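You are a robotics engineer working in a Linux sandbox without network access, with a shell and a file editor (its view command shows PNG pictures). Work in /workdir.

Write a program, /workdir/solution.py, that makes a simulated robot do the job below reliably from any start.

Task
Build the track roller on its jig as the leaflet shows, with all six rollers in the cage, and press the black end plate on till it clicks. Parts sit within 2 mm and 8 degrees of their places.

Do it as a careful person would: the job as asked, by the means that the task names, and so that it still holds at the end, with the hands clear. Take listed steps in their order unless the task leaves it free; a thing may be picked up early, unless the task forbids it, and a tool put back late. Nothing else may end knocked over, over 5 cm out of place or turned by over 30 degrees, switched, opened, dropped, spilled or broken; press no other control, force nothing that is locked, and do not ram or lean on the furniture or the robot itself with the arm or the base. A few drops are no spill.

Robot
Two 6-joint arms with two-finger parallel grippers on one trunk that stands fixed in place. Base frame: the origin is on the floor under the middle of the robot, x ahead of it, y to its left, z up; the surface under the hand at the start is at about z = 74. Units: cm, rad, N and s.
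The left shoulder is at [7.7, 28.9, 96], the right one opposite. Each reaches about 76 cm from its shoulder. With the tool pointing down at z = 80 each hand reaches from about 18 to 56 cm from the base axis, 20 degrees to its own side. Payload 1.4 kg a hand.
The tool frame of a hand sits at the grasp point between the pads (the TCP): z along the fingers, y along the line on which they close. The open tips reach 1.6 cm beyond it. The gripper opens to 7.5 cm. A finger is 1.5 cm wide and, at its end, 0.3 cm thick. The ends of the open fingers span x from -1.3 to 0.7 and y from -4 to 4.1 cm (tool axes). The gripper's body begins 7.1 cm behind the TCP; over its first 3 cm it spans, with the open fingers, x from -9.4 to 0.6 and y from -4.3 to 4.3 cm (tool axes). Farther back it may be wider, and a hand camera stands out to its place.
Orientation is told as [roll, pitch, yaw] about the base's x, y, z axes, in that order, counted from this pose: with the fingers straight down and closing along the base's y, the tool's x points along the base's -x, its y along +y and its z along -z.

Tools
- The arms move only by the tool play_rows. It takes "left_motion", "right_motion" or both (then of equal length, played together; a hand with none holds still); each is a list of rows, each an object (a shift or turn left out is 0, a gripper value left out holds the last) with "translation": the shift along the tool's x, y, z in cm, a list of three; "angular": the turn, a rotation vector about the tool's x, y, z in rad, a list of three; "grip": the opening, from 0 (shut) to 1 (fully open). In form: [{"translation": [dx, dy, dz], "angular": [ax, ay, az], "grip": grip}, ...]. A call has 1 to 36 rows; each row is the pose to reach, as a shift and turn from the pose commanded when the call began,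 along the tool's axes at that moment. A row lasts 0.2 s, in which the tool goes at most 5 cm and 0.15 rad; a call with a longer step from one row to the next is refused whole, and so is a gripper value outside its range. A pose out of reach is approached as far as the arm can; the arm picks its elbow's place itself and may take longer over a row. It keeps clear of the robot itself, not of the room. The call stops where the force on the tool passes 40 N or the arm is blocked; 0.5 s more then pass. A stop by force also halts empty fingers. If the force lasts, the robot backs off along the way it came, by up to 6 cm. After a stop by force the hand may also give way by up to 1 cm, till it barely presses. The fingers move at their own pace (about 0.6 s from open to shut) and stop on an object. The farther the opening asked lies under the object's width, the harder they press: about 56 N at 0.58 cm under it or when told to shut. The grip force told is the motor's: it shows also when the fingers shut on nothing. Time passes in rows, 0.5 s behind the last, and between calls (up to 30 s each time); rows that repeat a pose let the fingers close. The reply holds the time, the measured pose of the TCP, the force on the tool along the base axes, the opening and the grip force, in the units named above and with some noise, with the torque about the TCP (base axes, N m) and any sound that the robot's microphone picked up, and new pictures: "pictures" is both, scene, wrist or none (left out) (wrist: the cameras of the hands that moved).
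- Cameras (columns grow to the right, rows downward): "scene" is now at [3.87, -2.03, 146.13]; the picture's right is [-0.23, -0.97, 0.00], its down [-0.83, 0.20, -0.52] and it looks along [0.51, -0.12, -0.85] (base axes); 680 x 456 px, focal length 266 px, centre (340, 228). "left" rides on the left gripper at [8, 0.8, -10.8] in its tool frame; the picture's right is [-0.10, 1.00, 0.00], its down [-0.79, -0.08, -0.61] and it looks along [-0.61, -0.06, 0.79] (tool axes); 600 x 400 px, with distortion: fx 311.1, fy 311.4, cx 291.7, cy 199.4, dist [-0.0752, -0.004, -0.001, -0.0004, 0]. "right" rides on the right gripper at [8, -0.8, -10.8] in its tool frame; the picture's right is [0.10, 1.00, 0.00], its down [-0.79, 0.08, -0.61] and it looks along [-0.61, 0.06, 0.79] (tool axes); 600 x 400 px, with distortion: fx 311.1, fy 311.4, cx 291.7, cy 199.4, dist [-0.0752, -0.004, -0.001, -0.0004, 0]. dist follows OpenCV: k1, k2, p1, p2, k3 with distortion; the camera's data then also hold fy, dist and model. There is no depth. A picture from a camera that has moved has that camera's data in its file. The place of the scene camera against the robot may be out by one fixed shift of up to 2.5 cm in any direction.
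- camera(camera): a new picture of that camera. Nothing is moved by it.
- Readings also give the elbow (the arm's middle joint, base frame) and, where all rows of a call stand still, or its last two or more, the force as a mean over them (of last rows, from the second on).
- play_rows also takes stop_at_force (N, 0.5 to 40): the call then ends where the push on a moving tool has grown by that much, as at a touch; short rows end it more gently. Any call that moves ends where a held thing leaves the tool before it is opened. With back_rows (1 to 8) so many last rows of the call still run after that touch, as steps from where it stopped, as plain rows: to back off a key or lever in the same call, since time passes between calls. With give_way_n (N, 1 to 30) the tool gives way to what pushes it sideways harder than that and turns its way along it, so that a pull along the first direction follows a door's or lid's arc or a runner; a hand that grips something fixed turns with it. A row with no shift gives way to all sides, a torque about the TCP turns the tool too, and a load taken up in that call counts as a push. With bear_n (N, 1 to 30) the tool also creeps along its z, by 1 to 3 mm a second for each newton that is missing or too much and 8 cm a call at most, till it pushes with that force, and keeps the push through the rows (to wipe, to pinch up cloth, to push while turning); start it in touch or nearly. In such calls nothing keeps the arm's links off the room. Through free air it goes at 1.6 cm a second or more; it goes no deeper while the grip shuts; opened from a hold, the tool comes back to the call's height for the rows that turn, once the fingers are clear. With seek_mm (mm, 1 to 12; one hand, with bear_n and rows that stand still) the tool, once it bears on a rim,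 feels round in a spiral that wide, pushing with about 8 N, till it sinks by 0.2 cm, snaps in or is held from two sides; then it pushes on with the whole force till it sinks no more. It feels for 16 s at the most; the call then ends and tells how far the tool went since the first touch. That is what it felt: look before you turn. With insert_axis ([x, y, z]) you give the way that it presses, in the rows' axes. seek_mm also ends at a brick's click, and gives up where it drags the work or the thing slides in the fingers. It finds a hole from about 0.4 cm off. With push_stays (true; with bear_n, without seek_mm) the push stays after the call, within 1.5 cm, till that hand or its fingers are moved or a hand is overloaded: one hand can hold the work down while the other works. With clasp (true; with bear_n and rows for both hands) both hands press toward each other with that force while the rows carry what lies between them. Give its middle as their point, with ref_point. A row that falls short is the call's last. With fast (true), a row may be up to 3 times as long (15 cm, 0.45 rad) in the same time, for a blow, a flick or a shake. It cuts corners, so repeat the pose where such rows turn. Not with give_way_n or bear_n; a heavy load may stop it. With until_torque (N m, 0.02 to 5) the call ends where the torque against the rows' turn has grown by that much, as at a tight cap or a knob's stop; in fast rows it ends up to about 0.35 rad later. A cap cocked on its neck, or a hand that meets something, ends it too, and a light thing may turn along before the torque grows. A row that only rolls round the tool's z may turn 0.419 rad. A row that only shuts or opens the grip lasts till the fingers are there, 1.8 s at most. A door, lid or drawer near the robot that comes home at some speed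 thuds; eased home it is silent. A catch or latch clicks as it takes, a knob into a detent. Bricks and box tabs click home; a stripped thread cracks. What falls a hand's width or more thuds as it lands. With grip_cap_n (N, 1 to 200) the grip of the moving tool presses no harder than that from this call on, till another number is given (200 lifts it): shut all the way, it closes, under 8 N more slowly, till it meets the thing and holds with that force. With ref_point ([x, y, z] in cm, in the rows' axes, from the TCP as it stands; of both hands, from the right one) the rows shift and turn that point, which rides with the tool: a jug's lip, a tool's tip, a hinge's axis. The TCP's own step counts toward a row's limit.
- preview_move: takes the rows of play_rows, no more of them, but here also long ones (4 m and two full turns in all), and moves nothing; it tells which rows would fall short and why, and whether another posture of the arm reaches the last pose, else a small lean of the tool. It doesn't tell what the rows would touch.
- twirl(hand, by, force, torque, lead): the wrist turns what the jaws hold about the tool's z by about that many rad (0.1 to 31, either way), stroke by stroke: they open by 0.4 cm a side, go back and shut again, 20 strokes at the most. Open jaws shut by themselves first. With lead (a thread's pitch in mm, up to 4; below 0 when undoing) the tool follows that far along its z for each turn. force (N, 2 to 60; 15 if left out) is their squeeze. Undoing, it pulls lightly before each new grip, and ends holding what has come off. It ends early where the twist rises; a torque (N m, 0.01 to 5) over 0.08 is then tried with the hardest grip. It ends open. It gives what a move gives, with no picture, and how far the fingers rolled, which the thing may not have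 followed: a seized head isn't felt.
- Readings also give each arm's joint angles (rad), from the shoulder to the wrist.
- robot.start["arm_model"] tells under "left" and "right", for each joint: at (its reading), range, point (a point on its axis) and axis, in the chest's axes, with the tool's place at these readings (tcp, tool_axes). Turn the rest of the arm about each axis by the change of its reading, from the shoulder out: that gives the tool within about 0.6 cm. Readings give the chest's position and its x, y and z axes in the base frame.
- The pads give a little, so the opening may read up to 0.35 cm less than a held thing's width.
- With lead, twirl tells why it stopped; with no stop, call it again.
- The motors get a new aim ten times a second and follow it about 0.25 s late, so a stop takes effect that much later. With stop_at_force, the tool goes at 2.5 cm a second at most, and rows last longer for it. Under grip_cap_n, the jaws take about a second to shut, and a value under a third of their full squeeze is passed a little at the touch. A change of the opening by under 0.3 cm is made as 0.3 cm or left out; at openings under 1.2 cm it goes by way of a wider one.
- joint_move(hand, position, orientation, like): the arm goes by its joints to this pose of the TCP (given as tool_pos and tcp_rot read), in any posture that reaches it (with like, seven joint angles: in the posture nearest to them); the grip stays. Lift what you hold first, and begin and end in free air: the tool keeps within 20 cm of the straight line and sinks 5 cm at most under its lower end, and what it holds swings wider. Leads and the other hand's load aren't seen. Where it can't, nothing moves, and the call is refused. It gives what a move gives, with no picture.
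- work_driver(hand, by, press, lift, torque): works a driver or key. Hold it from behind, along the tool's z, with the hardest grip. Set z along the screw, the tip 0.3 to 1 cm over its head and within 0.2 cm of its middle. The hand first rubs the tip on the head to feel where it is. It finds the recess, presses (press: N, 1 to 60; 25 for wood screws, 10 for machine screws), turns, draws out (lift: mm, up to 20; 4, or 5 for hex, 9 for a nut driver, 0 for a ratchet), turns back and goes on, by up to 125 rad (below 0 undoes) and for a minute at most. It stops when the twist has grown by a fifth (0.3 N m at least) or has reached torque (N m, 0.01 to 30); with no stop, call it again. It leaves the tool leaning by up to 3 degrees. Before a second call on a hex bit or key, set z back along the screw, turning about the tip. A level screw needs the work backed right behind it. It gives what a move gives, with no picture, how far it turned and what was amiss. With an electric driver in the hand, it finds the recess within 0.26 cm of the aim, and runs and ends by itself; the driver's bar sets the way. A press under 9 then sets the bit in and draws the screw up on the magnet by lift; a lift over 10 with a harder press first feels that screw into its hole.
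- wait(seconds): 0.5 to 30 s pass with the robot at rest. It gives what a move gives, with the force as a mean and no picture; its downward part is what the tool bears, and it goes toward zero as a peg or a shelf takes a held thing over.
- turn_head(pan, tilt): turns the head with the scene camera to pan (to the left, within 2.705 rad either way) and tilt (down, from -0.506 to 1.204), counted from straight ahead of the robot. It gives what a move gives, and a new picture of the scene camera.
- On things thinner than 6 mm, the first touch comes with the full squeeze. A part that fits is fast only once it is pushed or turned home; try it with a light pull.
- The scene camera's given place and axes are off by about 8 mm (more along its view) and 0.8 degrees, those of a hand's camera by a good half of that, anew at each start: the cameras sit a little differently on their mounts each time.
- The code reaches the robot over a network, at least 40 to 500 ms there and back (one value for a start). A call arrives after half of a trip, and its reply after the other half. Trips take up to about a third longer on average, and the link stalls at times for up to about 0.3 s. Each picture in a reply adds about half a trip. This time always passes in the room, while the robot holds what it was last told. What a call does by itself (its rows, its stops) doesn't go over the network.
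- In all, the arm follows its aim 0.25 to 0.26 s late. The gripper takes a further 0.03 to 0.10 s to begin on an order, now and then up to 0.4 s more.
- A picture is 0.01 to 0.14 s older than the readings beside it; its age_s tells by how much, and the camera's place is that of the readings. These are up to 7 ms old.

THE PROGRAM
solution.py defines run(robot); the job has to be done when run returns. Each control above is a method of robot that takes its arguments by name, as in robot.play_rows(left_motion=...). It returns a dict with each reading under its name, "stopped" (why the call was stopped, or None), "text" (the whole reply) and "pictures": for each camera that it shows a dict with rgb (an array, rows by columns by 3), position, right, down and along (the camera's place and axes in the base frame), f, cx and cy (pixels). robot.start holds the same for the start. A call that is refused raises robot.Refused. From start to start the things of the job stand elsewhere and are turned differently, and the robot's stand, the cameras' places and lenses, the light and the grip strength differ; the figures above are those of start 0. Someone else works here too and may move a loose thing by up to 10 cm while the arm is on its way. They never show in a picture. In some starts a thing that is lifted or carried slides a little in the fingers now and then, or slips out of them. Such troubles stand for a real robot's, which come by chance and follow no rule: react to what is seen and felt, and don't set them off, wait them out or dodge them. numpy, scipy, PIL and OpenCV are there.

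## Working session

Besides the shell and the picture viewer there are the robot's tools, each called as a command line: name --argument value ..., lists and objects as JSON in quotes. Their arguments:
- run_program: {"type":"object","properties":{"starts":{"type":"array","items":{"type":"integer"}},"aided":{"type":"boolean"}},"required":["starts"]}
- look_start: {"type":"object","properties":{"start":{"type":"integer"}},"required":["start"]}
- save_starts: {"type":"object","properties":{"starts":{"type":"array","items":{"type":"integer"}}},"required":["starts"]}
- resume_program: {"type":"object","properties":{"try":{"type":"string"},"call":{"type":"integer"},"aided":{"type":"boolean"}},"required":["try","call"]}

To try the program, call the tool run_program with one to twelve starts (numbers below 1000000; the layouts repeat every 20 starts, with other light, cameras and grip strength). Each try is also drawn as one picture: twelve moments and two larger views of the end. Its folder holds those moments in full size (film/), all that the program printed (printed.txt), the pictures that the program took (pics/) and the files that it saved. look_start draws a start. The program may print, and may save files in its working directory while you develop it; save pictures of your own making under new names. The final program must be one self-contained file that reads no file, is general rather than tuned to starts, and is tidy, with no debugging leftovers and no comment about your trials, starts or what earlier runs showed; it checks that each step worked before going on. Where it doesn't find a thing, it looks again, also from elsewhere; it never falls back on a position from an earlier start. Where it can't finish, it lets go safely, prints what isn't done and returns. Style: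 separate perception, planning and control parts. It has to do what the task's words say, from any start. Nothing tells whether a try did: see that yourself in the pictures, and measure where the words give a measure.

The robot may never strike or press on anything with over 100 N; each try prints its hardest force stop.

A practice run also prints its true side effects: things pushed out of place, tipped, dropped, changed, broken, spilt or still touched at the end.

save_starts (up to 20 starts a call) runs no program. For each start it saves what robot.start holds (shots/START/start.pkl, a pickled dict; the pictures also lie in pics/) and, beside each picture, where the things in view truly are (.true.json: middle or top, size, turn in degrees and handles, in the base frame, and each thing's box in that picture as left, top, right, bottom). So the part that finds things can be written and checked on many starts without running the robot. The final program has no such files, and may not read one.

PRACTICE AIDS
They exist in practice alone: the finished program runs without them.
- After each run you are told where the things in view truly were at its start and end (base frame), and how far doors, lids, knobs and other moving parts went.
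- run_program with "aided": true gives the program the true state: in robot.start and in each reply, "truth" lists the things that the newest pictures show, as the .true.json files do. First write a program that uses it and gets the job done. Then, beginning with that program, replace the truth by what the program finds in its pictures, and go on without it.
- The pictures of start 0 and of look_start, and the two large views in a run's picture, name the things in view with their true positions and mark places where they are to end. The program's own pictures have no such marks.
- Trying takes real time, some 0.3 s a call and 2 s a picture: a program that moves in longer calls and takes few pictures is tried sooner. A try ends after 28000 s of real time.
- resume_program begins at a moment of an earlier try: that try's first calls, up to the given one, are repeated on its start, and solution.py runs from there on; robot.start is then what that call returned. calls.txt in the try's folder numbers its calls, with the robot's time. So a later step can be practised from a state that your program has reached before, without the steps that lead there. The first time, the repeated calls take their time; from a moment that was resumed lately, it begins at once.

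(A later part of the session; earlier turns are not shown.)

```bash
cd /workdir && cat src/e1_survey.py src/e3_astray.py
```

```text
# ======================================================================================
# Perception: the bench
# ======================================================================================


class TopView:
    """Views of the bench, laid onto a grid at any height and blended."""

    def __init__(self, views, middle, reach, cell=0.2):
        self.views, self.grid, self.layers = views, Grid(middle, reach, cell), {}

    def layer(self, feature, height):
        if (feature, height) not in self.layers:
            total = count = 0
            for view in self.views:
                pixels = view.pixels(self.grid.points(TABLE + height))
                shown = view.shows(pixels) * view.sample(view.unblocked, pixels)
                total = total + shown * view.sample(getattr(view, feature), pixels)
                count = count + shown
            self.layers[feature, height] = total / np.maximum(count, 1)
        return self.layers[feature, height]

    def in_plain_view(self, margin):
        """The cells that, with a margin round them, show in one of the views."""
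        shown = np.zeros(self.grid.xy.shape[:2], bool)
        for view in self.views:
            pixels = view.pixels(self.grid.points(TABLE + 1))
            shown |= view.shows(pixels) & (view.sample(view.unblocked, pixels) > 0.5)
        return ndimage.distance_transform_edt(shown) * self.grid.cell > margin

    def ring(self, feature, height, inner, outer, arc=(-np.pi, np.pi)):
        """For each cell, the feature's mean over a ring round it, or over an arc of that."""
        def shape(x, y):
            radius, angle = np.hypot(x, y), np.arctan2(y, x)
            return (radius >= inner) & (radius <= outer) & (angle >= arc[0]) & (angle <= arc[1])
        return self.grid.mean_over(self.layer(feature, height), shape, outer)

    def all_round(self, *ring):
        """Like ring, but of its faintest sixth."""
        return np.min([self.ring(*ring, (start, start + np.pi / 3))
                       for start in np.arange(-3, 3) * np.pi / 3], axis=0)

    def lone_disc(self, height):
        """For each cell, how much it looks like a roller's top with no more steel round it."""
        return self.ring("mirror", height, 0, 0.45) - 2 * self.ring("mirror", height, 0.85, 1.25)

    def likeness(self, kind):
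        """For each cell, how much it looks as if such a part stood on the table there."""
        ring, all_round = self.ring, self.all_round
        if kind is ROLLER:
            return ring("steel", 2.0, 0, 0.45) * ramp(-ring("foreign", 2.0, 1.1, 1.7), -0.5, -0.1)
        alone = ramp(-ring("foreign", 0.7, 3.5, 4.3), -0.75, -0.35)
        if kind is CAGE:
            brass = all_round("brass", 0.8, 1.2, 2.2) - ring("brass", 0.8, 3, 4) / 2
            return alone * ramp(brass, 0, 0.35)
        if kind is TYRE:
            return (alone * all_round("steel", 2.35, 2.45, 2.85)
                    * ramp(-ring("steel", 2.35, 0, 2), -0.8, -0.3))
        white_ring = ramp(ring("shade", 0.8, 2.0, 2.4) - ring("shade", 0.8, 1.45, 1.75), 0.15, 0.45)
        if kind is RACE:
            return (alone * all_round("steel", 0.5, 1.8, 2.4)
                    * (1 - ndimage.maximum_filter(white_ring, 5)))
        return (alone * white_ring * ramp(all_round("shade", 0.8, 2.0, 2.4), 0.1, 0.45)
                * ramp(ring("steel", 0.8, 1.2, 2.3), 0.25, 0.55))

    def peaks(self, kind, scores, least, height=0.0):
        """The things that the scores point at, the best first."""
        tops = (scores >= ndimage.maximum_filter(scores, 7)) & (scores > least)
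        things = []
        for score, xy in sorted(zip(scores[tops], self.grid.xy[tops]), key=lambda top: -top[0]):
            if all(apart(xy, thing.foot) > 2 * kind.radius for thing in things):
                things.append(Thing(kind, upright(np.r_[xy, TABLE + height]), float(score)))
        return things


BLOCK_HALF, BLOCK_HEIGHT = (4.0, 5.8), 1.2
BLOCK_HOLES = np.array([(x, y, 0) for x in (-2.1, 2.1) for y in (-4.0, 0, 4.0)])


def spot_block(above):
    """The pose of the wooden block, known by its six holes, or None."""
    darker = above.ring("shade", BLOCK_HEIGHT, 0, 0.5) - above.ring("shade", BLOCK_HEIGHT, 0.9, 1.4)
    filled = above.ring("steel", BLOCK_HEIGHT + 1, 0, 0.5)
    holes = (np.maximum(ramp(darker, 0, 0.4), filled)
             * (1 - above.ring("foreign", BLOCK_HEIGHT, 0.9, 2.5)) ** 3)
    best = (0.2, None)
    for yaw in np.radians(np.arange(-90, 90, 3)):
        marks = np.sort([np.roll(holes, -np.rint(hole[:2] / above.grid.cell).astype(int), (0, 1))
                         for hole in carry(turn(2, yaw), BLOCK_HOLES)], axis=0)[:4].mean(0)
        cell = np.unravel_index(np.argmax(marks), marks.shape)
        if marks[cell] > best[0]:
            best = (marks[cell], upright(np.r_[above.grid.xy[cell], TABLE], yaw))
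    return best[1]


def spot_fallen_roller(view, point):
    """The pose of a roller that lies on its side near point, or None: a steel oblong."""
    above = TopView([view], point, 3.0, 0.05)
    steel = above.layer("steel", point[2] - TABLE + 1.05) > 0.5
    patches, count = ndimage.label(ndimage.binary_opening(steel, iterations=3))
    for cells in sorted((above.grid.xy[patches == index + 1] for index in range(count)),
                        key=lambda cells: apart(cells.mean(0), point))[:1]:
        spreads, ways = np.linalg.eigh(np.cov(cells.T))
        breadth, length = np.sqrt(12 * spreads)
        if 1.5 < length < 2.6 and 0.45 < breadth < min(1.25, length / 1.55):
            across = ways[:, 0]
            to_eye = unit(view.eye - point)[:2] @ across
            middle = cells.mean(0) - 0.2 * to_eye * across
            return upright(np.r_[middle, point[2]], np.arctan2(ways[1, 1], ways[0, 1]))
    return None


@dataclass
class Solid:
    """An upright prism that stands on a rectangle widened by radius. Where a touch from
    above does no harm, the room over it counts several times."""

    pose: np.ndarray
    half: tuple
    radius: float
    top: float
    over: float = 1.0

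    def beyond(self, points):
        return beyond_box(carry(invert(self.pose), points), self.half) - self.radius

    def distance(self, points):
        return np.maximum(self.beyond(points), self.over * (points[..., 2] - self.top))


def overlap(one, other):
    return apart(one.foot, other.foot) < one.kind.radius + other.kind.radius - 0.3


class Bench:
    """What is known of the bench: the jig, the block, the parts, and what else is there.

    refuted: suspects that a close look didn't bear out, each with the camera's place.
    failures: the spots of parts that couldn't be taken, once for each attempt.
    lost: a part that left the fingers and hasn't been seen since, as it was last held.
    """

    def __init__(self, view, jig):
        self.jig, self.lost = jig, None
        self.loose, self.built, self.refuted, self.failures = [], [], [], []
        above = TopView([view], (44, 0), 48)
        self.grid = above.grid
        cells = self.grid.points(TABLE)
        hidden = cells[..., 0] < PLATFORM + 6
        foreign = above.layer("foreign", 0) * (apart(cells, self.axis) > 9)
        bulk = self.grid.mean_over(foreign, lambda x, y: np.hypot(x, y) < 4.5, 4.5) > 0.72
        self.scenery = (self.distance_to(bulk) < 2.8) & ~hidden
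        self.block = spot_block(TopView([view], self.axis, 26))
        self.survey(above)
        self.heights = self.other_heights(above, (foreign > 0.5) & ~hidden)

    @property
    def axis(self):
        return place_of(self.jig)

    @property
    def cage(self):
        return next(thing for thing in self.built if thing.kind is CAGE)

    def beyond_bay(self, points):
        """How far points lie beyond the tape lines that mark off this job's part of the bench."""
        return np.abs(carry(invert(self.jig), points)[..., 1]) - 25

    def in_range(self, points):
        """Where a part is looked for: between the robot and the leaflet, in or near the bay."""
        ahead = carry(invert(self.jig), points)[..., 0]
        return (points[..., 0] > PLATFORM) & (ahead < 24) & (self.beyond_bay(points) < 10)

    def beyond_block(self, points):
        if self.block is None:
            return np.full(np.shape(points)[:-1], np.inf)
        return beyond_box(carry(invert(self.block), points), BLOCK_HALF)

    def ground(self, point):
        """The point dropped onto what carries a part there: jig plate, block or table."""
        on_plate = beyond_box(carry(invert(self.jig), point), PLATE_HALF) < 0.2
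        height = PLATE_TOP if on_plate else TABLE + BLOCK_HEIGHT * (self.beyond_block(point) < 0)
        return np.r_[point[:2], height]

    def depths(self, points):
        """How deep points lie in the table, the block, the jig or the work; below zero outside."""
        heights = points[..., 2]
        on_plate = -beyond_box(carry(invert(self.jig), points), PLATE_HALF)
        depths = [TABLE - heights, np.minimum(on_plate, PLATE_TOP - heights),
                  np.minimum(-self.beyond_block(points), TABLE + BLOCK_HEIGHT - heights)]
        for pose, body in ([(self.jig, JIG_BODY)]
                           + [(pose, BOLT_BODY) for pose in self.jig @ shift(WASHERS)]
                           + [(thing.pose, thing.kind.body) for thing in self.built]):
            radius, z = apart(points, place_of(pose)), heights - pose[2, 3]
            depths += [np.min([outer - radius, radius - (inner or -outer), z - foot, top - z],
                              axis=0)
                       for inner, outer, foot, top in body]
        return np.max(depths, axis=0)

    def distance_to(self, cells):
        return ndimage.distance_transform_edt(~cells) * self.grid.cell

    def other_heights(self, above, foreign):
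        """How high things may stand that are no part of the job. Leaflets lean back."""
        cells = self.grid.points(TABLE)
        for thing in (thing for kind in PARTS for thing in self.likeliest(kind)):
            foreign &= apart(cells, thing.foot) > thing.kind.radius + 0.5 + 0.9 * thing.kind.height
        foreign = ndimage.binary_opening(foreign, iterations=2)
        pale = above.layer("steel", 0) * (above.layer("shade", 0) < -0.1)
        paper = self.scenery & (self.grid.mean_over(pale, lambda x, y: np.hypot(x, y) < 4, 4) > 0.2)
        slope = 2.2 * self.distance_to(~(self.scenery | foreign))
        leaflets = self.distance_to(paper) <= 2
        others = (self.distance_to(foreign & ~leaflets) < 0.8) | (self.beyond_bay(cells) > 3)
        return np.maximum(6.5 * others,
                          np.minimum(slope, 27) * (leaflets & (foreign | self.scenery)))

    def survey(self, above):
        """Notes what looks like a part on the table."""
        cells = above.grid.points(TABLE)
        plausible = (~self.grid.lookup(self.scenery, cells) & self.in_range(cells)
                     & (beyond_box(carry(invert(self.jig), cells), PLATE_HALF) > 0.5)
                     & above.in_plain_view(1.2))
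        for kind in filter(self.missing, PARTS):
            for thing in above.peaks(kind, above.likeness(kind) * plausible, 0.3):
                self.suspect(thing)

    def review(self, view, point):
        """Takes in a close view of a point's surroundings. Rollers suspected on bare wood go."""
        above = TopView([view], point, 16)
        bare = (above.in_plain_view(1.2)
                & (ndimage.maximum_filter(above.ring("mirror", 2.0, 0, 0.45), 9) < 0.2))
        self.loose = [thing for thing in self.loose if thing.sure or thing.kind is not ROLLER
                      or apart(thing.foot, point) > 9 or not above.grid.lookup(bare, thing.foot)]
        self.survey(above)

    def survey_jig(self, views):
        """Notes the rollers on and close to the jig, whose tops agree in many views."""
        above = TopView(views, self.axis, 10.0, 0.1)
        local = carry(invert(self.jig), above.grid.points(TABLE))
        beyond = beyond_box(local, PLATE_HALF)
        on_plate = ((beyond < 0.2) & (apart(local, 0 * Z) > (3.4 if self.built else 2.6))
                    & (off_bolts(np.eye(4), local) > 1.0))
        beside = (beyond > 0.4) & (beyond < 3.0)
        for kind, height, top, plausible in ((ROLLER, PLATE_TOP - TABLE, 2.8, on_plate),
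                                             (ROLLER, 0, 2.0, beside),
                                             (FALLEN_ROLLER, 0, 1.0, beside)):
            scores = above.ring("steel", top, 0, 0.4) - above.ring("steel", top, 0.9, 1.3)
            for thing in above.peaks(kind, scores * plausible, 0.45, height):
                if kind is ROLLER:
                    thing.score, thing.sure = 1.0, True
                    self.loose = [other for other in self.loose
                                  if other.part is not ROLLER
                                  or apart(other.foot, thing.foot) > 1.1]
                if not any(overlap(thing, other) and self.credit(other) > 0.5
                           for other in self.loose):
                    self.loose.append(thing)

    def suspect(self, thing):
        """Notes a thing, unless its spot is known to be taken or it has been noted before."""
        rivals = [other for other in self.loose
                  if overlap(thing, other) and (other.sure or other.part is thing.part)]
        if not any(other.sure or other.score > thing.score for other in rivals):
            self.loose = [other for other in self.loose if other not in rivals] + [thing]

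    def credit(self, thing):
        """How likely a noted thing is to be the part that it looks like."""
        credit = 0.8 ** self.failures_at(thing.foot)
        if thing.sure:
            return credit
        outdone = any(other.claim > thing.claim and overlap(thing, other) for other in self.loose)
        astray = ramp(self.beyond_bay(thing.foot), 0, 3)
        return (credit * thing.score * 0.6 ** len(self.vain_looks(thing)) * (1 - 0.5 * astray)
                * (0.3 if outdone else 1) * (0.45 if self.beyond_block(thing.foot) < 1.0 else 1))

    def failures_at(self, point):
        return sum(apart(foot, point) < 1.5 for foot in self.failures)

    def vain_looks(self, thing):
        """From where such a thing has been looked for at its spot, in vain."""
        return [eye for other, eye in self.refuted
                if other.part is thing.part and apart(other.foot, thing.foot) < 1.5]

    def missing(self, kind):
        """How many parts of the kind the work on the jig still lacks."""
        return (6 if kind is ROLLER else 1) - sum(thing.kind is kind for thing in self.built)

    def likeliest(self, kind):
        """The loose things most likely to be the missing parts of the kind."""
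        things = [thing for thing in self.loose if thing.part is kind]
        return sorted(things, key=self.credit, reverse=True)[:self.missing(kind)]

    def seats(self, kind):
        """The poses on the jig that wait for a part of the kind."""
        if kind is not ROLLER:
            return [self.jig @ upright(kind.seat * Z, np.pi / 6)]
        pockets = [upright(self.axis + ROLLER.seat * Z, heading_of(self.cage.pose) + k * np.pi / 3)
                   @ shift(PITCH_RADIUS * X) for k in range(6)]
        return [pocket for pocket in pockets if all(
            thing.kind is not ROLLER or apart(thing.foot, place_of(pocket)) > 0.8
            for thing in self.built)]

    def confirm(self, thing):
        """Takes a part as found by a close look, in place of whatever was suspected there."""
        self.loose = [other for other in self.loose if not overlap(thing, other)] + [thing]
        shadow = thing.kind.radius + 1.5 + 0.9 * thing.kind.height
        self.heights[(apart(self.grid.xy, thing.foot) < shadow) & ~self.scenery] = 0

    def forget(self, thing):
        self.loose = [other for other in self.loose if other is not thing]

    def lose(self, thing, offset=0 * Z):
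        """Takes a thing as no longer where it was: it is to be looked for about offset away."""
        self.forget(thing)
        self.lost = Thing(thing.kind, shift(offset) @ thing.pose)

    def build_in(self, thing):
        """Takes a part as seated on the jig."""
        foot = np.r_[(thing.foot if thing.kind is ROLLER else self.axis)[:2],
                     TABLE + thing.kind.seat]
        self.built.append(Thing(thing.kind, upright(foot, heading_of(thing.pose)), sure=True))
        self.lost = None
        self.loose = [other for other in self.loose
                      if self.missing(other.part) and apart(other.foot, self.axis) > 3]

    def turn_cage(self, angle):
        """Takes in that the cage has turned, and its rollers with it."""
        for thing in self.built:
            if thing.kind in (CAGE, ROLLER):
                thing.pose = swivel(self.axis, turn(2, angle)) @ thing.pose

    def obstacles(self):
        """The loose things that are likely to be real."""
        likely = [thing for kind in PARTS for thing in self.likeliest(kind)]
        return [thing for thing in self.loose
                if thing.sure or thing in likely or self.credit(thing) > 0.7]

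    def solids(self, without=None):
        """What stands in a hand's way, other than the heights and the thing left out."""
        solids = [Solid(self.jig, PLATE_HALF, 0.15, PLATE_TOP),
                  Solid(self.jig, (0, 0), 2.2, TABLE + 2.0),
                  Solid(self.jig, (0, 0), 0.5, TABLE + 3.9)]
        solids += [Solid(bolt, (0, 0), 0.8, TABLE + 1.5) for bolt in self.jig @ shift(WASHERS)]
        if self.block is not None:
            solids.append(Solid(self.block, BLOCK_HALF, 0.3, TABLE + BLOCK_HEIGHT))
        for thing in self.built + self.obstacles():
            if thing is not without:
                margin, over = (0, 4) if thing in self.built else (0.25, 1)
                solids += [Solid(thing.pose, (0, 0), outer + margin, thing.foot[2] + top, over)
                           for _, outer, _, top in thing.kind.body]
        return solids


# ======================================================================================
# Perception: parts that have fallen askew
# ======================================================================================


def edge_field(view, bench):
    """At each pixel an edge's clarity (0 to 1), as a complex number turned by twice the
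    angle of the edge's normal. The edges of the jig and the work are left out."""
    field = 0
    for channel, faintest in ((np.sqrt(view.light + 0.05), 0.02), (view.hue, 0.06)):
        across, down = (ndimage.gaussian_filter(channel, 0.8, order) for order in ((0, 1), (1, 0)))
        field = field + ((across + 1j * down) / faintest) ** 2
    strength, known = np.abs(field) + 1e-6, np.zeros_like(field)
    cores = [tubes(thing.pose, thing.kind.core) for thing in bench.built]
    cores.append(tubes(bench.jig, JIG_BODY))
    outlines = [(thing.pose, thing.kind.contour) for thing in bench.built]
    for pose, outline in [(bench.jig, jig_outline)] + outlines:
        _, pixels, normals, _ = OutlineFitter(view, outline, (), cores).lay_out(pose)
        for step in range(-3, 4):
            columns, rows = np.rint(pixels + step * normals[:, ::-1] * [1, -1]).astype(int).T
            known[rows, columns] = (normals @ [1, 1j]) ** 2
    known = 4 * ndimage.gaussian_filter(known, 1.3)
    agreement = (field * known.conj()).real / strength / np.maximum(np.abs(known), 1)
    explained = ramp(agreement, 0.3, 0.7)
    return field / (1 + strength) * strength / ndimage.maximum_filter(strength, 3) * (1 - explained)


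class Silhouettes:
    """How a part shows from any angle to its axis. Points are complex numbers about its
    middle, with its axis along the real ones: first those on its edges, then some within."""

    ON_EDGES, WITHIN, STEP = 48, 16, np.radians(3)

    def __init__(self, kind):
        aspects = [self.aspect(kind, angle)
                   for angle in np.arange(self.STEP / 2, np.pi + self.STEP, self.STEP)]
        self.points, self.normals, lengths = (np.array(column, np.complex64)
                                              for column in zip(*aspects))
        self.weights = np.sqrt(lengths.real / lengths.real.mean())

    def aspect(self, kind, angle):
        """The points, their edges' normals (at twice their angles), and the edges' length."""
        frame = shift(kind.height / 2 * Z) @ turn(1, angle)
        eye = carry(frame, 20 * Z)
        rows = kind.contour(eye)
        rays = rows[:, None, :3] + unit(eye - rows[:, None, :3]) * np.arange(0.05, 7, 0.05)[:, None]
        rows = rows[~tubes(np.eye(4), kind.core)(rays).any(1)]
        points, further = (local @ [-1, 1j, 0] / (1 - local[:, 2] / 20) for local in (
            carry(invert(frame), rows[:, :3] + way) for way in (0, 0.1 * rows[:, 3:6])))
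        lengths = np.cumsum(np.abs(further - points))
        shares = (np.arange(self.ON_EDGES) + 0.5) / self.ON_EDGES
        chosen = np.searchsorted(lengths, shares * lengths[-1])
        spots = np.random.default_rng(0).uniform(-1.4, 1.4, (600, 3)) * (X + Y) * kind.radius
        rays = carry(frame, spots[:, None] + np.arange(-3, 3, 0.1)[:, None] * Z)
        within = spots[tubes(np.eye(4), kind.bulk)(rays).any(1)] @ [-1, 1j, 0]
        return (np.r_[points[chosen], np.resize(within, self.WITHIN)],
                -np.exp(2j * np.angle(further - points))[chosen], lengths[-1])

    def scores(self, view, edges, off_colour, middles, axes):
        """How well a view bears out the part with each of the middles and axes. Edges that
        all run one way count for nothing."""
        ahead = unit(view.eye - middles)
        aspect = (np.arccos(np.clip((ahead * axes).sum(1), -1, 1)) / self.STEP).astype(int)
        side = unit(np.cross(axes, ahead))
        origin, up, right = ((view.pixels(middles + way) @ [1, 1j]).astype(np.complex64)[:, None]
                             for way in (0, np.cross(ahead, side), side))
        pixels = (origin + (up - origin) * self.points[aspect].real
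                  + (right - origin) * self.points[aspect].imag)
        columns, rows = (np.clip(part + 0.5, 0, size - 1).astype(np.int32)
                         for part, size in zip((pixels.real, pixels.imag), view.size))
        normals, count = self.normals[aspect] * np.exp(2j * np.angle(up - origin)), self.ON_EDGES
        support = (edges[rows[:, :count], columns[:, :count]] * normals.conj()).real
        return (self.weights[aspect] * (support.mean(1) - np.abs((support * normals).mean(1)))
                - 0.15 * off_colour[rows[:, count:], columns[:, count:]].mean(1))


class Rummage:
    """Finds a part that lies at any lean, from several views. Many random poses compete
    and are bettered step by step, while the pictures' edges are blurred ever less."""

    # How many poses go on, the blur in pixels, and the length of their steps.
    ROUNDS = ((6000, 3.0, 0.18), (3000, 2.5, 0.15), (1500, 2.0, 0.12), (800, 1.5, 0.09),
              (400, 1.2, 0.06), (200, 0.8, 0.05), (200, 0.6, 0.03), (200, 0.6, 0.02))

    def __init__(self, views, bench, kind):
        self.views, self.bench, self.kind, self.silhouettes = views, bench, kind, Silhouettes(kind)
        self.rng = np.random.default_rng(0)
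        self.edges, self.off_colours, self.found = [], [], []
        for view in views:
            shown = np.pad(view.unblocked[2:-2, 2:-2], 2)
            colour = {CAGE: view.brass, ROLLER: view.steel}.get(kind, view.mirror)
            self.edges.append((edge_field(view, bench) * shown).astype(np.complex64))
            self.off_colours.append((1 - colour) * shown + 0.5 * (1 - shown))

    def poses(self, middles, axes):
        """Poses with these middles and axes, whose y is level."""
        leaning = (turn(2, np.arctan2(axes[:, 1], axes[:, 0]))
                   @ turn(1, np.arccos(np.clip(axes[:, 2], -1, 1))))
        return shift(middles) @ leaning @ shift(-self.kind.height / 2 * Z)

    def guesses(self, point, reach, count=400000):
        """Middles and axes at which the part could rest on the bench or the work."""
        kind, random = self.kind, self.rng.random
        axes = unit(self.rng.normal(size=(count, 3)))
        middles = point * (X + Y) + reach * random((count, 1)) * spoke(2 * np.pi * random(count))
        lowest = np.max([radius * np.hypot(*axes.T[:2]) - (z - kind.height / 2) * axes[:, 2]
                         for radius, z in kind.corners], axis=0)
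        lift = np.where(apart(middles, self.bench.axis) < kind.radius + 2.2,
                        5.2 * random(count), 1.2 * random(count) ** 2)
        return middles + (TABLE + lowest + lift)[:, None] * Z, axes

    def scores(self, middles, axes, edges):
        batches = np.array_split(np.arange(len(middles)), len(middles) // 4000 + 1)
        sights = list(zip(self.views, edges, self.off_colours))
        return np.hstack([[self.silhouettes.scores(*sight, middles[batch], axes[batch])
                           for sight in sights] for batch in batches]).mean(0)

    def penalties(self, middles, axes, play):
        """For reaching into the bench or the work by more than play, and for touching nothing."""
        depths = self.bench.depths(carried(self.poses(middles, axes), self.kind.skin)).max(1)
        return (0.5 * np.maximum(depths - play, 0) + 0.2 * np.maximum(-depths - play - 0.2, 0)
                + self.ruled_out(middles))

    def ruled_out(self, middles):
        """Where something has been found before, or a bolt or a larger part would pass for
        a roller."""
        spots = [apart(middles, thing.middle) < self.kind.radius for thing in self.found]
        if self.kind is ROLLER:
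            spots += [off_bolts(self.bench.jig, middles) < 0.9] + [
                apart(middles, thing.foot) < thing.kind.radius
                for thing in self.bench.obstacles() if thing.part is not ROLLER]
        return np.any(spots + [np.zeros(len(middles), bool)], axis=0)

    def best(self, point, reach):
        """The likeliest thing within reach of the point, apart from those found before."""
        middles, axes = self.guesses(point, reach)
        scale = np.sqrt(max(self.kind.radius, 1.2) / 2.6)
        for count, blur, step in self.ROUNDS:
            edges = [ndimage.gaussian_filter(field, scale * blur) * max(scale * blur, 1) ** 0.7
                     for field in self.edges]
            scores, play = self.scores(middles, axes, edges), 0.15 + 1.7 * step
            best = np.argsort(self.ruled_out(middles) - scores)[:4 * count]
            scores[best] -= self.penalties(middles[best], axes[best], play)
            best = best[np.argsort(-scores[best])[:count]]
            middles, axes, scores = middles[best], axes[best], scores[best]
            for _ in range(16):
                moved = middles + step * scale * self.rng.normal(size=middles.shape)
                turned = unit(axes + 0.5 * step / scale * self.rng.normal(size=axes.shape))
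                trials = self.scores(moved, turned, edges)
                hopeful = trials > scores
                trials[hopeful] -= self.penalties(moved[hopeful], turned[hopeful], play)
                better = trials > scores
                middles[better], axes[better] = moved[better], turned[better]
                scores[better] = trials[better]
        if self.kind in (TYRE, ROLLER):
            axes *= np.sign(axes[:, 2:])
        thing = Thing(self.kind, self.poses(middles, axes)[scores.argmax()], float(scores.max()))
        dbg('rummage', self.kind.name, thing.score, thing.middle - self.bench.axis, np.degrees(lean_of(thing.pose))) #dbg
        self.found.append(thing)
        return thing
```

```bash
cd /workdir && cat dev.py ed.py chk.py ev.py; ls runs | tail -5
```

```text
import pickle, time, traceback
np.set_printoptions(precision=2,suppress=True,linewidth=170)
class Log:
    def __init__(s,robot):
        s.r=robot; s.start=robot.start; s.Refused=robot.Refused; s.n=0; s.log=[(0,'start',{},s.strip(robot.start))]; s.lines=[]
    def strip(s,d):
        d=dict(d); d['pictures']={c:{k:(cv2.imencode('.png',v,[cv2.IMWRITE_PNG_COMPRESSION,1])[1] if k=='rgb' else v) for k,v in p.items()} for c,p in (d.get('pictures') or {}).items()}; d['tag']=None; return d
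    def __getattr__(s,n):
        def f(*a,**kw):
            s.n+=1; d=getattr(s.r,n)(*a,**kw); s.log.append((s.n,n,kw,s.strip(d)))
            if d.get('stopped'): dbg('STOPPED',d['stopped'])
            return d
        return f
def fmt(a):
    if isinstance(a,(float,np.floating)): return '%.2f'%a
    if isinstance(a,(list,tuple)): return '['+' '.join(fmt(x) for x in a)+']'
    if isinstance(a,np.ndarray): return '['+' '.join('%.1f'%x for x in a.ravel())+']'
    return str(a)
def dbg(*a,**kw):
    d=LOG.log[-1][3]
    if 'fits' in kw: d.setdefault('fits',[]).extend(kw.pop('fits'))
    d.update(kw)
    if a: LOG.lines.append('%d '%LOG.n+' '.join(fmt(x) for x in a))
job_run=run
def run(robot):
    global LOG
    LOG=Log(robot)
    try: job_run(LOG)
    except Exception: dbg(traceback.format_exc()); print(traceback.format_exc()[-600:])
    finally:
        pickle.dump(LOG.log,open('log.pkl','wb')); open('dbg.txt','w').write('\n'.join(LOG.lines)+'\n')
import os; os.chdir('/workdir')
def sub(f,a,b,cnt=1):
    f='src/'+[x for x in sorted(os.listdir('src')) if x.startswith(f)][0]
    s=open(f).read(); assert a in s,(f,a); open(f,'w').write(s.replace(a,b,cnt))
def between(f,a,b,new):
    f='src/'+[x for x in sorted(os.listdir('src')) if x.startswith(f)][0]
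    s=open(f).read(); i=s.index(a); j=s.index(b,i) if b else len(s); open(f,'w').write(s[:i]+new+s[j:])
from lib import *
import glob,os
for run in sorted(glob.glob('runs/%s*'%sys.argv[1])):
    name=os.path.basename(run); L=load(name); lines=open(run+'/dbg.txt').read().split('\n')
    takes=[int(l.split()[0]) for l in lines if 'TAKE end plate' in l]
    P=[d for d in L if d['pictures'] and d.get('truth')]
    best=0; rad=[]
    for d in P:
        if takes and d['n']<takes[0]-25: continue
        T=truth(d); r=[t for t in T if t['name']=='flanged inner race']
        if not r: continue
        c=np.array(r[0]['centre']); R=[t for t in T if t['name']=='bearing roller' and apart(t['centre'],c)<2.0 and abs(t['centre'][2]-77.8)<0.12 and min(t['tilt'],180-t['tilt'])<6]
        if len(R)>=best: best=len(R); rad=[round(float(apart(t['centre'],c)),2) for t in R]
    last={}
    for d in P:
        for t in truth(d):
            if t['name'] in('flanged inner race','brass cage','steel tyre','black end plate'): last[t['name'][-4:]]=(round(t['centre'][2],2),t['tilt'])
    print(name,'rollers',best,min(rad,default=0),max(rad,default=0),last,'mishaps',sum('MISHAP' in l for l in lines))
# usage: ev.py runprefix : condensed events
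import sys,glob,re
for r in sorted(glob.glob(f'/workdir/runs/{sys.argv[1]}*')):
    print('==',r.split('/')[-1],open(r+'/printed.txt').read().strip()[-200:])
    for l in open(r+'/dbg.txt'):
        if re.search(sys.argv[2] if len(sys.argv)>2 else 'MISHAP|STOP|felt|Trace|Error|down',l): print('  ',l.rstrip()[:int(sys.argv[3]) if len(sys.argv)>3 else 150])
033_start433
034_start424
034_start435
034_start439
034_start446
```

```bash
cd /workdir && cat src/d_parts.py src/e2_close.py; cat dev_ghost.py
```

```text
# ======================================================================================
# Perception: the parts
# ======================================================================================

# A part's frame lies in the middle of its underside, with z along its axis. The cage's
# x points at a pocket.


def either_way(make_edge):
    """An edge whose background is unknown: it may show in brightness or in hue."""
    return np.vstack([make_edge(LIGHT, 0), make_edge(COOL, 0)])


def race_outline(eye):
    return np.vstack([either_way(lambda *look: ring_edge(eye, 2.585, 0.48, "all", *look, 60)),
                      ring_edge(eye, 2.59, 0.02, "near", LIGHT, 0, 40),
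                      ring_edge(eye, 0.49, 3.65, "all", LIGHT, 1, 40)])


PRONGS = turn(2, (np.arange(6) + 0.5) * np.pi / 3)
PRONG_WAIST = np.array([(2.15, 0.38, 1.45), (2.15, -0.38, 1.45), (1.25, 0, 1.45)])
PRONG_TIP = np.array([(2.1, 0.25, 1.8), (2.1, -0.25, 1.8), (1.42, 0, 1.8)])


def cage_outline(eye):
    edges = [ring_edge(eye, 1.1, 0.3, "near", COOL, -1, 36),
             ring_edge(eye, 1.1, 0, "far", COOL, -1, 36),
             ring_edge(eye, 2.24, 0, "near", COOL, 1), ring_edge(eye, 2.24, 0.28, "far", COOL, 1)]
    for waist, tip in zip(carried(PRONGS, PRONG_WAIST), carried(PRONGS, PRONG_TIP)):
        for k in range(3):
            out = np.cross(Z, tip[k] - tip[k - 1])
            edges += [line_edge(tip[k - 1], tip[k], out, LIGHT, 0, 2),
                      line_edge(waist[k] - 1.1 * Z, waist[k],
                                np.cross(Z, eye - waist[k]), LIGHT, 0, 3)]
            if k != 1:
                edges.append(line_edge(waist[k - 1], waist[k], out, LIGHT, 0, 2))
    return np.vstack(edges)


def prong_tips_outline(_eye):
    """What shows of the cage inside the tyre."""
    return np.vstack([line_edge(tip[2], tip[k], tip[k] - tip[1 - k], LIGHT, 0, 4)
                      for tip in carried(PRONGS, PRONG_TIP) for k in (0, 1)])


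def tyre_outline(eye):
    return np.vstack([either_way(lambda *look: ring_edge(eye, 2.89, 2.32, "all", *look, 60)),
                      either_way(lambda *look: ring_edge(eye, 2.34, 2.29, "all", *look, 48))])


def end_plate_outline(eye):
    return np.vstack([ring_edge(eye, 1.5, 0.8, "all", LIGHT, 1),
                      ring_edge(eye, 1.7, 0.8, "all", LIGHT, -1),
                      ring_edge(eye, 2.58, 0.78, "far", LIGHT, 0),
                      ring_edge(eye, 2.58, 0.02, "near", LIGHT, 0)])


def roller_outline(eye):
    """The bevel round the top. At a slant, its near side shows as a bright band."""
    if np.hypot(*eye[:2]) < 0.3 * eye[2]:
        return either_way(lambda *look: ring_edge(eye, 0.59, 1.9, "all", *look, 24))
    return np.vstack([either_way(lambda *look: ring_edge(eye, 0.6, 1.9, "far", *look, 24)),
                      ring_edge(eye, 0.6, 1.9, "near", LIGHT, -1, 24),
                      ring_edge(eye, 0.5, 2.0, "near", LIGHT, 0, 24)])


@dataclass(frozen=True)
class Kind:
    """A kind of part: its shape, how it is held, and how high it sits on the jig.

    body: its tubes (inner and outer radius, foot, top). rims: the circles (radius, height)
    that show as edges. grip_height: of the fingertips over its underside. waist: where on
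    its axis it is gripped when it lies askew. facets: in how many equal steps round it the
    fingers may take hold (0 for anywhere). entry: the height at which its underside may
    first meet the work on the jig. fall: from how high it is let go there.
    """

    name: str
    outline: object
    body: tuple
    grip_width: float
    grip_height: float
    opening: float
    rims: tuple = ()
    waist: float = 0.0
    facets: int = 0
    entry: float = 0.0
    seat: float = 0.0
    fall: float = -0.1

    @property
    def radius(self):
        return max(tube[1] for tube in self.body)

    @property
    def height(self):
        return max(tube[3] for tube in self.body)

    @property
    def core(self):
        """The body, a little shrunk, so that it doesn't hide its own edges."""
        return tuple((inner + 0.1 * (inner > 0), outer - 0.1, foot + 0.08, top - 0.08)
                     for inner, outer, foot, top in self.body)

    @property
    def bulk(self):
        """Tubes that are mostly filled with the part's stuff."""
        return ((1.2, 2.15, 0, 1.4),) if self.outline is cage_outline else self.core

    @property
    def corners(self):
        return [(outer, z) for _, outer, foot, top in self.body for z in (foot, top)]

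    @property
    def skin(self):
        """Points on the part's rims and in its walls."""
        walls = [((inner + outer) / 2, (foot + top) / 2) for inner, outer, foot, top in self.body]
        return np.vstack([radius * spoke(np.arange(12) * np.pi / 6) + z * Z
                          for radius, z in self.corners + walls])

    def contour(self, eye):
        """An outline that holds from every side."""
        return np.vstack([ring_edge(eye, radius, z, "all", LIGHT, 0, int(60 * radius))
                          for radius, z in self.rims]
                         + [wall_edges(eye, outer, foot, top, LIGHT, 0, int(10 * (top - foot)))
                            for _, outer, foot, top in self.body])


RACE = Kind("inner race", race_outline, body=((0, 2.6, 0, 0.5), (0, 1.0, 0, 2.9), (0, 0.8, 0, 3.7)),
            rims=((2.6, 0), (2.6, 0.5), (1.0, 0.5), (1.0, 2.9), (0.8, 3.7), (0.49, 3.7), (0.49, 0)),
            grip_width=2.0, grip_height=1.3, opening=4.4, waist=0.25, entry=3.9, seat=2.0)
CAGE = Kind("cage", cage_outline, body=((1.1, 2.25, 0, 0.3), (2.25, 2.25, 0, 1.8)),
            rims=((2.25, 0), (2.25, 0.3), (1.1, 0), (1.1, 0.3)),
            grip_width=4.3, grip_height=0.65, opening=6.0,
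            waist=0.25, facets=6, entry=5.7, seat=2.5)
TYRE = Kind("tyre", tyre_outline, body=((2.33, 2.95, 0, 2.35),),
            rims=((2.93, 0), (2.93, 2.35), (2.33, 0), (2.33, 2.35)),
            grip_width=5.9, grip_height=0.9, opening=7.5, waist=1.3, entry=4.5, seat=2.5)
ROLLER = Kind("roller", roller_outline, body=((0, 0.6, 0, 2.0),), rims=((0.6, 0.05), (0.6, 1.95)),
              grip_width=1.2, grip_height=1.2, opening=2.7,
              waist=1.55, entry=4.9, seat=2.8, fall=1.05)
FALLEN_ROLLER = Kind("fallen roller", None, body=((0, 1.1, 0, 1.2),),
                     grip_width=1.2, grip_height=0.2, opening=2.7, facets=2)
END_PLATE = Kind("end plate", end_plate_outline, body=((0.85, 2.6, 0, 0.8),),
                 rims=((2.6, 0), (2.6, 0.8), (0.85, 0), (0.85, 0.8), (1.5, 0.8), (1.7, 0.8)),
                 grip_width=5.2, grip_height=0.15, opening=6.9, waist=0.4, entry=5.7, seat=4.9)
PARTS = (RACE, CAGE, TYRE, ROLLER, END_PLATE)
PITCH_RADIUS = 1.66


@dataclass(eq=False)
class Thing:
    """A part on the bench or on the jig. A fallen roller's x lies along its axis.

    score: how much it looks like such a part. sure: it has been seen from close by.
    """

    kind: Kind
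    pose: np.ndarray
    score: float = 1.0
    sure: bool = False

    @property
    def foot(self):
        return place_of(self.pose)

    @property
    def middle(self):
        return carry(self.pose, self.kind.height / 2 * Z)

    @property
    def askew(self):
        return lean_of(self.pose) > 0.15

    @property
    def part(self):
        """The kind of part it is, however it lies."""
        return ROLLER if self.kind is FALLEN_ROLLER else self.kind

    @property
    def as_part(self):
        """The thing as a part of that kind, with z along its axis."""
        if self.kind is not FALLEN_ROLLER:
            return self
        end = self.pose @ shift([-ROLLER.height / 2, 0, ROLLER.radius])
        return Thing(ROLLER, end @ turn(1, np.pi / 2))

    @property
    def claim(self):
        """Its claim to its spot. Bits of the larger parts may look like rollers."""
        return 2.0 if self.sure else min(self.score, 0.62 if self.part is ROLLER else 1.0)


# ======================================================================================
# Perception: close looks
# ======================================================================================

LEAST_SUPPORT = {RACE: 0.45, CAGE: 0.35, TYRE: 0.35, ROLLER: 0.3, END_PLATE: 0.6}
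LEAST_SUPPORT_ON_JIG = {RACE: 0.5, CAGE: 0.45, TYRE: 0.52, ROLLER: 0.4, END_PLATE: 0.6}


def bodies(things, drift=np.eye(4)):
    return [tubes(drift @ thing.pose, thing.kind.body) for thing in things]


def fit_part(view, kind, guess, spread, reach=0.0, heights=(0.0,), blockers=()):
    fitter = OutlineFitter(view, kind.outline, kind.core, blockers)
    return fitter.fit(guess, spread, reach, heights, (3, 2, 2, 2))


def locate(view, kind, guess, blockers=(), turns=(0.0,)):
    """Fits a part that stands near guess, starting from each of the turns."""
    spread = [0.8, 0.8, 0.01, 0.003, 0.003, 0.1 if kind is CAGE else 1e-4]
    fit = max((fit_part(view, kind, guess @ turn(2, angle), spread, 0.8, blockers=blockers)
               for angle in turns), key=lambda fit: fit.support)
    dbg('locate', kind.name, fit.support, fit.seen, 10 * step_between(guess, fit.pose)[:3], fits=[(kind.name, fit.pose)]) #dbg
    return Fit(upright(place_of(fit.pose), heading_of(fit.pose)), fit.support, fit.seen)


def shows_part(fit, kind, share=1.0):
    return fit.support > share * LEAST_SUPPORT[kind] and fit.seen > 0.3


def round_top(view, channel, roller, radii=(0.1, 0.25, 0.36)):
    """A channel's values on circles at the height of a roller's top."""
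    points = np.multiply.outer(radii, spoke(np.arange(24) * np.pi / 12)) + ROLLER.height * Z
    return view.sample(channel, view.pixels(carry(roller, points)))


def has_plain_top(view, roller, steel):
    """Whether there is an even face of steel where the roller's top would be."""
    light, steel = (round_top(view, channel, roller) for channel in (view.light, steel))
    return light.std() < 0.15 * (light.mean() + 0.2) and steel.mean() > 0.75


def stands_alone(view, roller):
    return round_top(view, view.mirror, roller, (0.75, 0.88)).mean() < 0.42


def recognise(view, bench, thing, reach):
    """The part, exactly placed, if the view shows it within reach of where it was; or None."""
    kind = thing.part
    above = TopView([view], thing.foot, reach + 5, 0.1 if kind is ROLLER else 0.2)
    scores = above.likeness(kind)
    if kind is ROLLER:
        scores = np.maximum(scores, above.lone_disc(thing.foot[2] - TABLE + kind.height))
    peaks = above.peaks(kind, scores * (apart(above.grid.xy, thing.foot) < reach), 0.4)
    dbg('recognise', kind.name, thing.foot, thing.score, [(p.score, p.foot - thing.foot) for p in peaks]) #dbg
    if not peaks:
        return None
    best = min(peaks, key=lambda peak: apart(peak.foot, thing.foot) - 3 * peak.score)
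    foot = bench.ground(best.foot)
    if kind is ROLLER:
        if off_bolts(bench.jig, foot) < 0.9:
            return None
        fallen = spot_fallen_roller(view, foot)
        if fallen is not None:
            return Thing(FALLEN_ROLLER, fallen, sure=True)
    fit = locate(view, kind, upright(foot), bodies(bench.built) + [tubes(bench.jig, JIG_BODY)],
                 np.radians([0, 15, 30, -15] if kind is CAGE else [0]))
    if (kind is ROLLER
            and not (has_plain_top(view, fit.pose, view.mirror) and stands_alone(view, fit.pose))):
        return None
    return Thing(kind, fit.pose, sure=True) if shows_part(fit, kind) else None


def relocate(view, bench, thing):
    """A known part's pose in the terms of the view, or None if it has gone. Where the view
    can't tell, the pose stands."""
    top = thing.foot + thing.kind.height * Z
    if not in_sight(view, top[None], view.blockers[1:] + bodies(bench.built))[0]:
        return thing.pose
    if thing.kind is FALLEN_ROLLER:
        pose = spot_fallen_roller(view, thing.foot)
        if pose is not None and apart(place_of(pose), thing.foot) < 0.8:
            return pose @ turn(2, np.pi * ((invert(thing.pose) @ pose)[0, 0] < 0))
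        spine = carry(thing.pose, np.linspace(-0.7 * X, 0.7 * X, 8) + ROLLER.radius * Z)
        return thing.pose if view.sample(view.mirror, view.pixels(spine)).mean() > 0.5 else None
    fit = locate(view, thing.kind, thing.pose, bodies(bench.built))
    return fit.pose if shows_part(fit, thing.kind, 0.75) else None


def triangulate(view, seen, known):
    """A part seen at a slant lies somewhere along the line of sight: where that passes closest
    to the point at which the part is known to stand."""
    sight = unit(carry(seen, Z) - view.eye)
    return shift((known - place_of(seen)) @ sight * sight) @ seen


def sight_jig(view, bench, blockers=()):
    """How the jig shows in a close view; None if it doesn't."""
    fit = OutlineFitter(view, jig_outline, JIG_BODY, bodies(bench.built) + list(blockers)).fit(
        bench.jig, [0.25, 0.25, 0.2, 0.01, 0.01, 0.01], 0.5, windows=(4, 3, 2, 2))
    dbg(fits=[('jig', fit.pose)]) #dbg
    if fit.seen > 0.3: dbg('jig', fit.support, fit.seen, step_between(bench.jig, fit.pose) * [10, 10, 10, 57, 57, 57]) #dbg
    return fit if fit.support > 0.55 and fit.seen > 0.3 else None


def sight_load(view, kind, guess, loose, blockers=()):
    """The held part's pose, or None if it doesn't show. It is looked for close to guess first.
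    loose: it may have slid between the fingers."""
    small, spin = kind is ROLLER, 0.03 if kind is CAGE else 1e-4
    snug = [0.15, 0.06, 0.02, 0.004, 0.004, spin]
    slid = [0.3, 0.04, 0.15, 0.006, 0.01 if small else 0.03, spin]
    shifted = [guess @ swivel(kind.grip_height * Z, turn(1, swing)) @ shift(height * Z)
               for swing, height in product((-0.12, 0, 0.12), (-0.4, 0, 0.4))]
    for starts, spread, reach, share in (([guess], slid if loose else snug, 0.25, 1.0),
                                         ([guess] if small else shifted, slid, 0.7, 1.25)):
        fit = max((fit_part(view, kind, start, spread, reach, blockers=blockers)
                   for start in starts),
                  key=lambda fit: fit.support)
        dbg('load', fit.support, fit.seen, step_between(guess, fit.pose) * [10, 10, 10, 57, 57, 57], reach, fits=[(kind.name, fit.pose)]) #dbg
        if (shows_part(fit, kind, share)
                and (not small or round_top(view, view.mirror, fit.pose).mean() > 0.65)):
            return fit.pose
    return None


def sight_tyre(view, jig, blockers):
    """How far the seated tyre lies off the jig's axis."""
    seat = jig @ shift(TYRE.seat * Z)
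    fit = fit_part(view, TYRE, seat, [0.1, 0.1, 0.01, 0.002, 0.002, 1e-4], 0.2, blockers=blockers)
    dbg('gap', fit.support, 10 * (place_of(fit.pose) - place_of(seat)), fits=[('tyre', fit.pose)]) #dbg
    return (place_of(fit.pose) - place_of(seat)) * shows_part(fit, TYRE)


def sight_cage(view, jig, bench, blockers=()):
    """By what angle the cage in the tyre has turned; 0 if the view doesn't tell."""
    drift, fits = jig @ invert(bench.jig), []
    around = [thing for thing in bench.built if thing.kind is not CAGE]
    for angle in np.radians(np.arange(-24, 31, 6)):
        turned = drift @ swivel(bench.axis, turn(2, angle))
        fitter = OutlineFitter(view, prong_tips_outline, (), bodies(around, turned) + list(blockers))
        fits.append(fitter.fit(turned @ bench.cage.pose, [0.05, 0.05, 0.01, 0.002, 0.002, 0.1],
                               windows=(3, 2, 2)))
    fit = max(fits, key=lambda fit: fit.support * min(fit.seen, 0.7))
    angle = wrap(heading_of(invert(drift @ bench.cage.pose) @ fit.pose), np.pi / 3)
    dbg('turned', fit.support, fit.seen, 57.3 * angle) #dbg
    return angle if fit.support > 0.62 and fit.seen > 0.6 else 0.0


def sight_work(view, bench, kind, seats):
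    """The part that a steep view, tied to the jig, shows at or over one of the seats; or None."""
    spread = [0.1, 0.1, 0.2, 0.03, 0.03, 0.1 if kind is CAGE else 1e-4]
    around = bodies(thing for thing in bench.built if thing.kind is not ROLLER)
    best, found = LEAST_SUPPORT_ON_JIG[kind], None
    for seat in seats:
        for height in np.array([0, 0.6, 1.0]) * (kind.entry - kind.seat):
            fit = fit_part(view, kind, seat @ shift(height * Z), spread, 0.2, blockers=around)
            solid = kind is not ROLLER or has_plain_top(view, fit.pose, view.steel)
            if solid: dbg('work', kind.name, height, fit.support, fit.seen, step_between(seat, fit.pose) * [10, 10, 10, 57, 57, 57]) #dbg
            worth = fit.support - 0.12 * (height > 0)
            if solid and fit.seen > 0.3 and worth > best:
                best, found = worth, Thing(kind, fit.pose, sure=True)
    if found: dbg(fits=[(kind.name, found.pose)]) #dbg
    return found


def is_seated(thing, seats):
    """Whether a part on the jig is down on one of the seats, as near as a view can tell."""
    seat = min(seats, key=lambda seat: apart(place_of(seat), thing.foot))
    turned = (thing.kind is CAGE
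              and abs(wrap(heading_of(invert(seat) @ thing.pose), np.pi / 3)) > 0.11)
    proud = thing.foot[2] - seat[2, 3] > 0.6
    return not (turned or proud or apart(place_of(seat), thing.foot) > 0.35)

def build(self):
    self.persist(self.calibrate)
    bench,scout=self.bench,self.scout
    T0=[t for t in (LOG.start['truth']['things'] if isinstance(LOG.start['truth'],dict) else LOG.start['truth']) if t['name']=='bearing roller']
    def real(p):
        for *_,d in LOG.log[::-1]:
            if d.get('truth'):
                T=d['truth']['things'] if isinstance(d['truth'],dict) else d['truth']
                if T:
                    t=min(T,key=lambda t:apart(t['centre'],p)); return t['name'],round(float(apart(t['centre'],p)),1)
    for pt in carry(bench.jig,[(2,-27,5),(0,27,5)]):
        v=self.mover.look_at(pt)
        if v: bench.survey(TopView([v],pt,18))
    sus=sorted([t for t in bench.loose if t.part is ROLLER],key=lambda t:-t.score)
    out=[t for t in sus if bench.beyond_bay(t.foot)>0][:7]+[t for t in sorted(sus,key=lambda t:-bench.beyond_bay(t.foot)) if bench.beyond_bay(t.foot)<=0 and t.score>0.6][:3]
    for t in out:
        v=self.mover.look_at(t.foot+2*Z,without=t)
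        if v is None: print('noview',t.foot); continue
        f=recognise(v,bench,t,2.0); what=real((f or t).foot)
        g=(f or t).as_part; s=scout.search_round(ROLLER,g.middle,1.2); b=s.best(g.middle,1.2)
        print('%.1f'%bench.beyond_bay(t.foot),'%.2f'%t.score,f and f.kind.name,what,'pin %.2f'%b.score,'%.1f %.0f'%(b.middle[2]-74,57*lean_of(b.pose)))
Job.build=build
```

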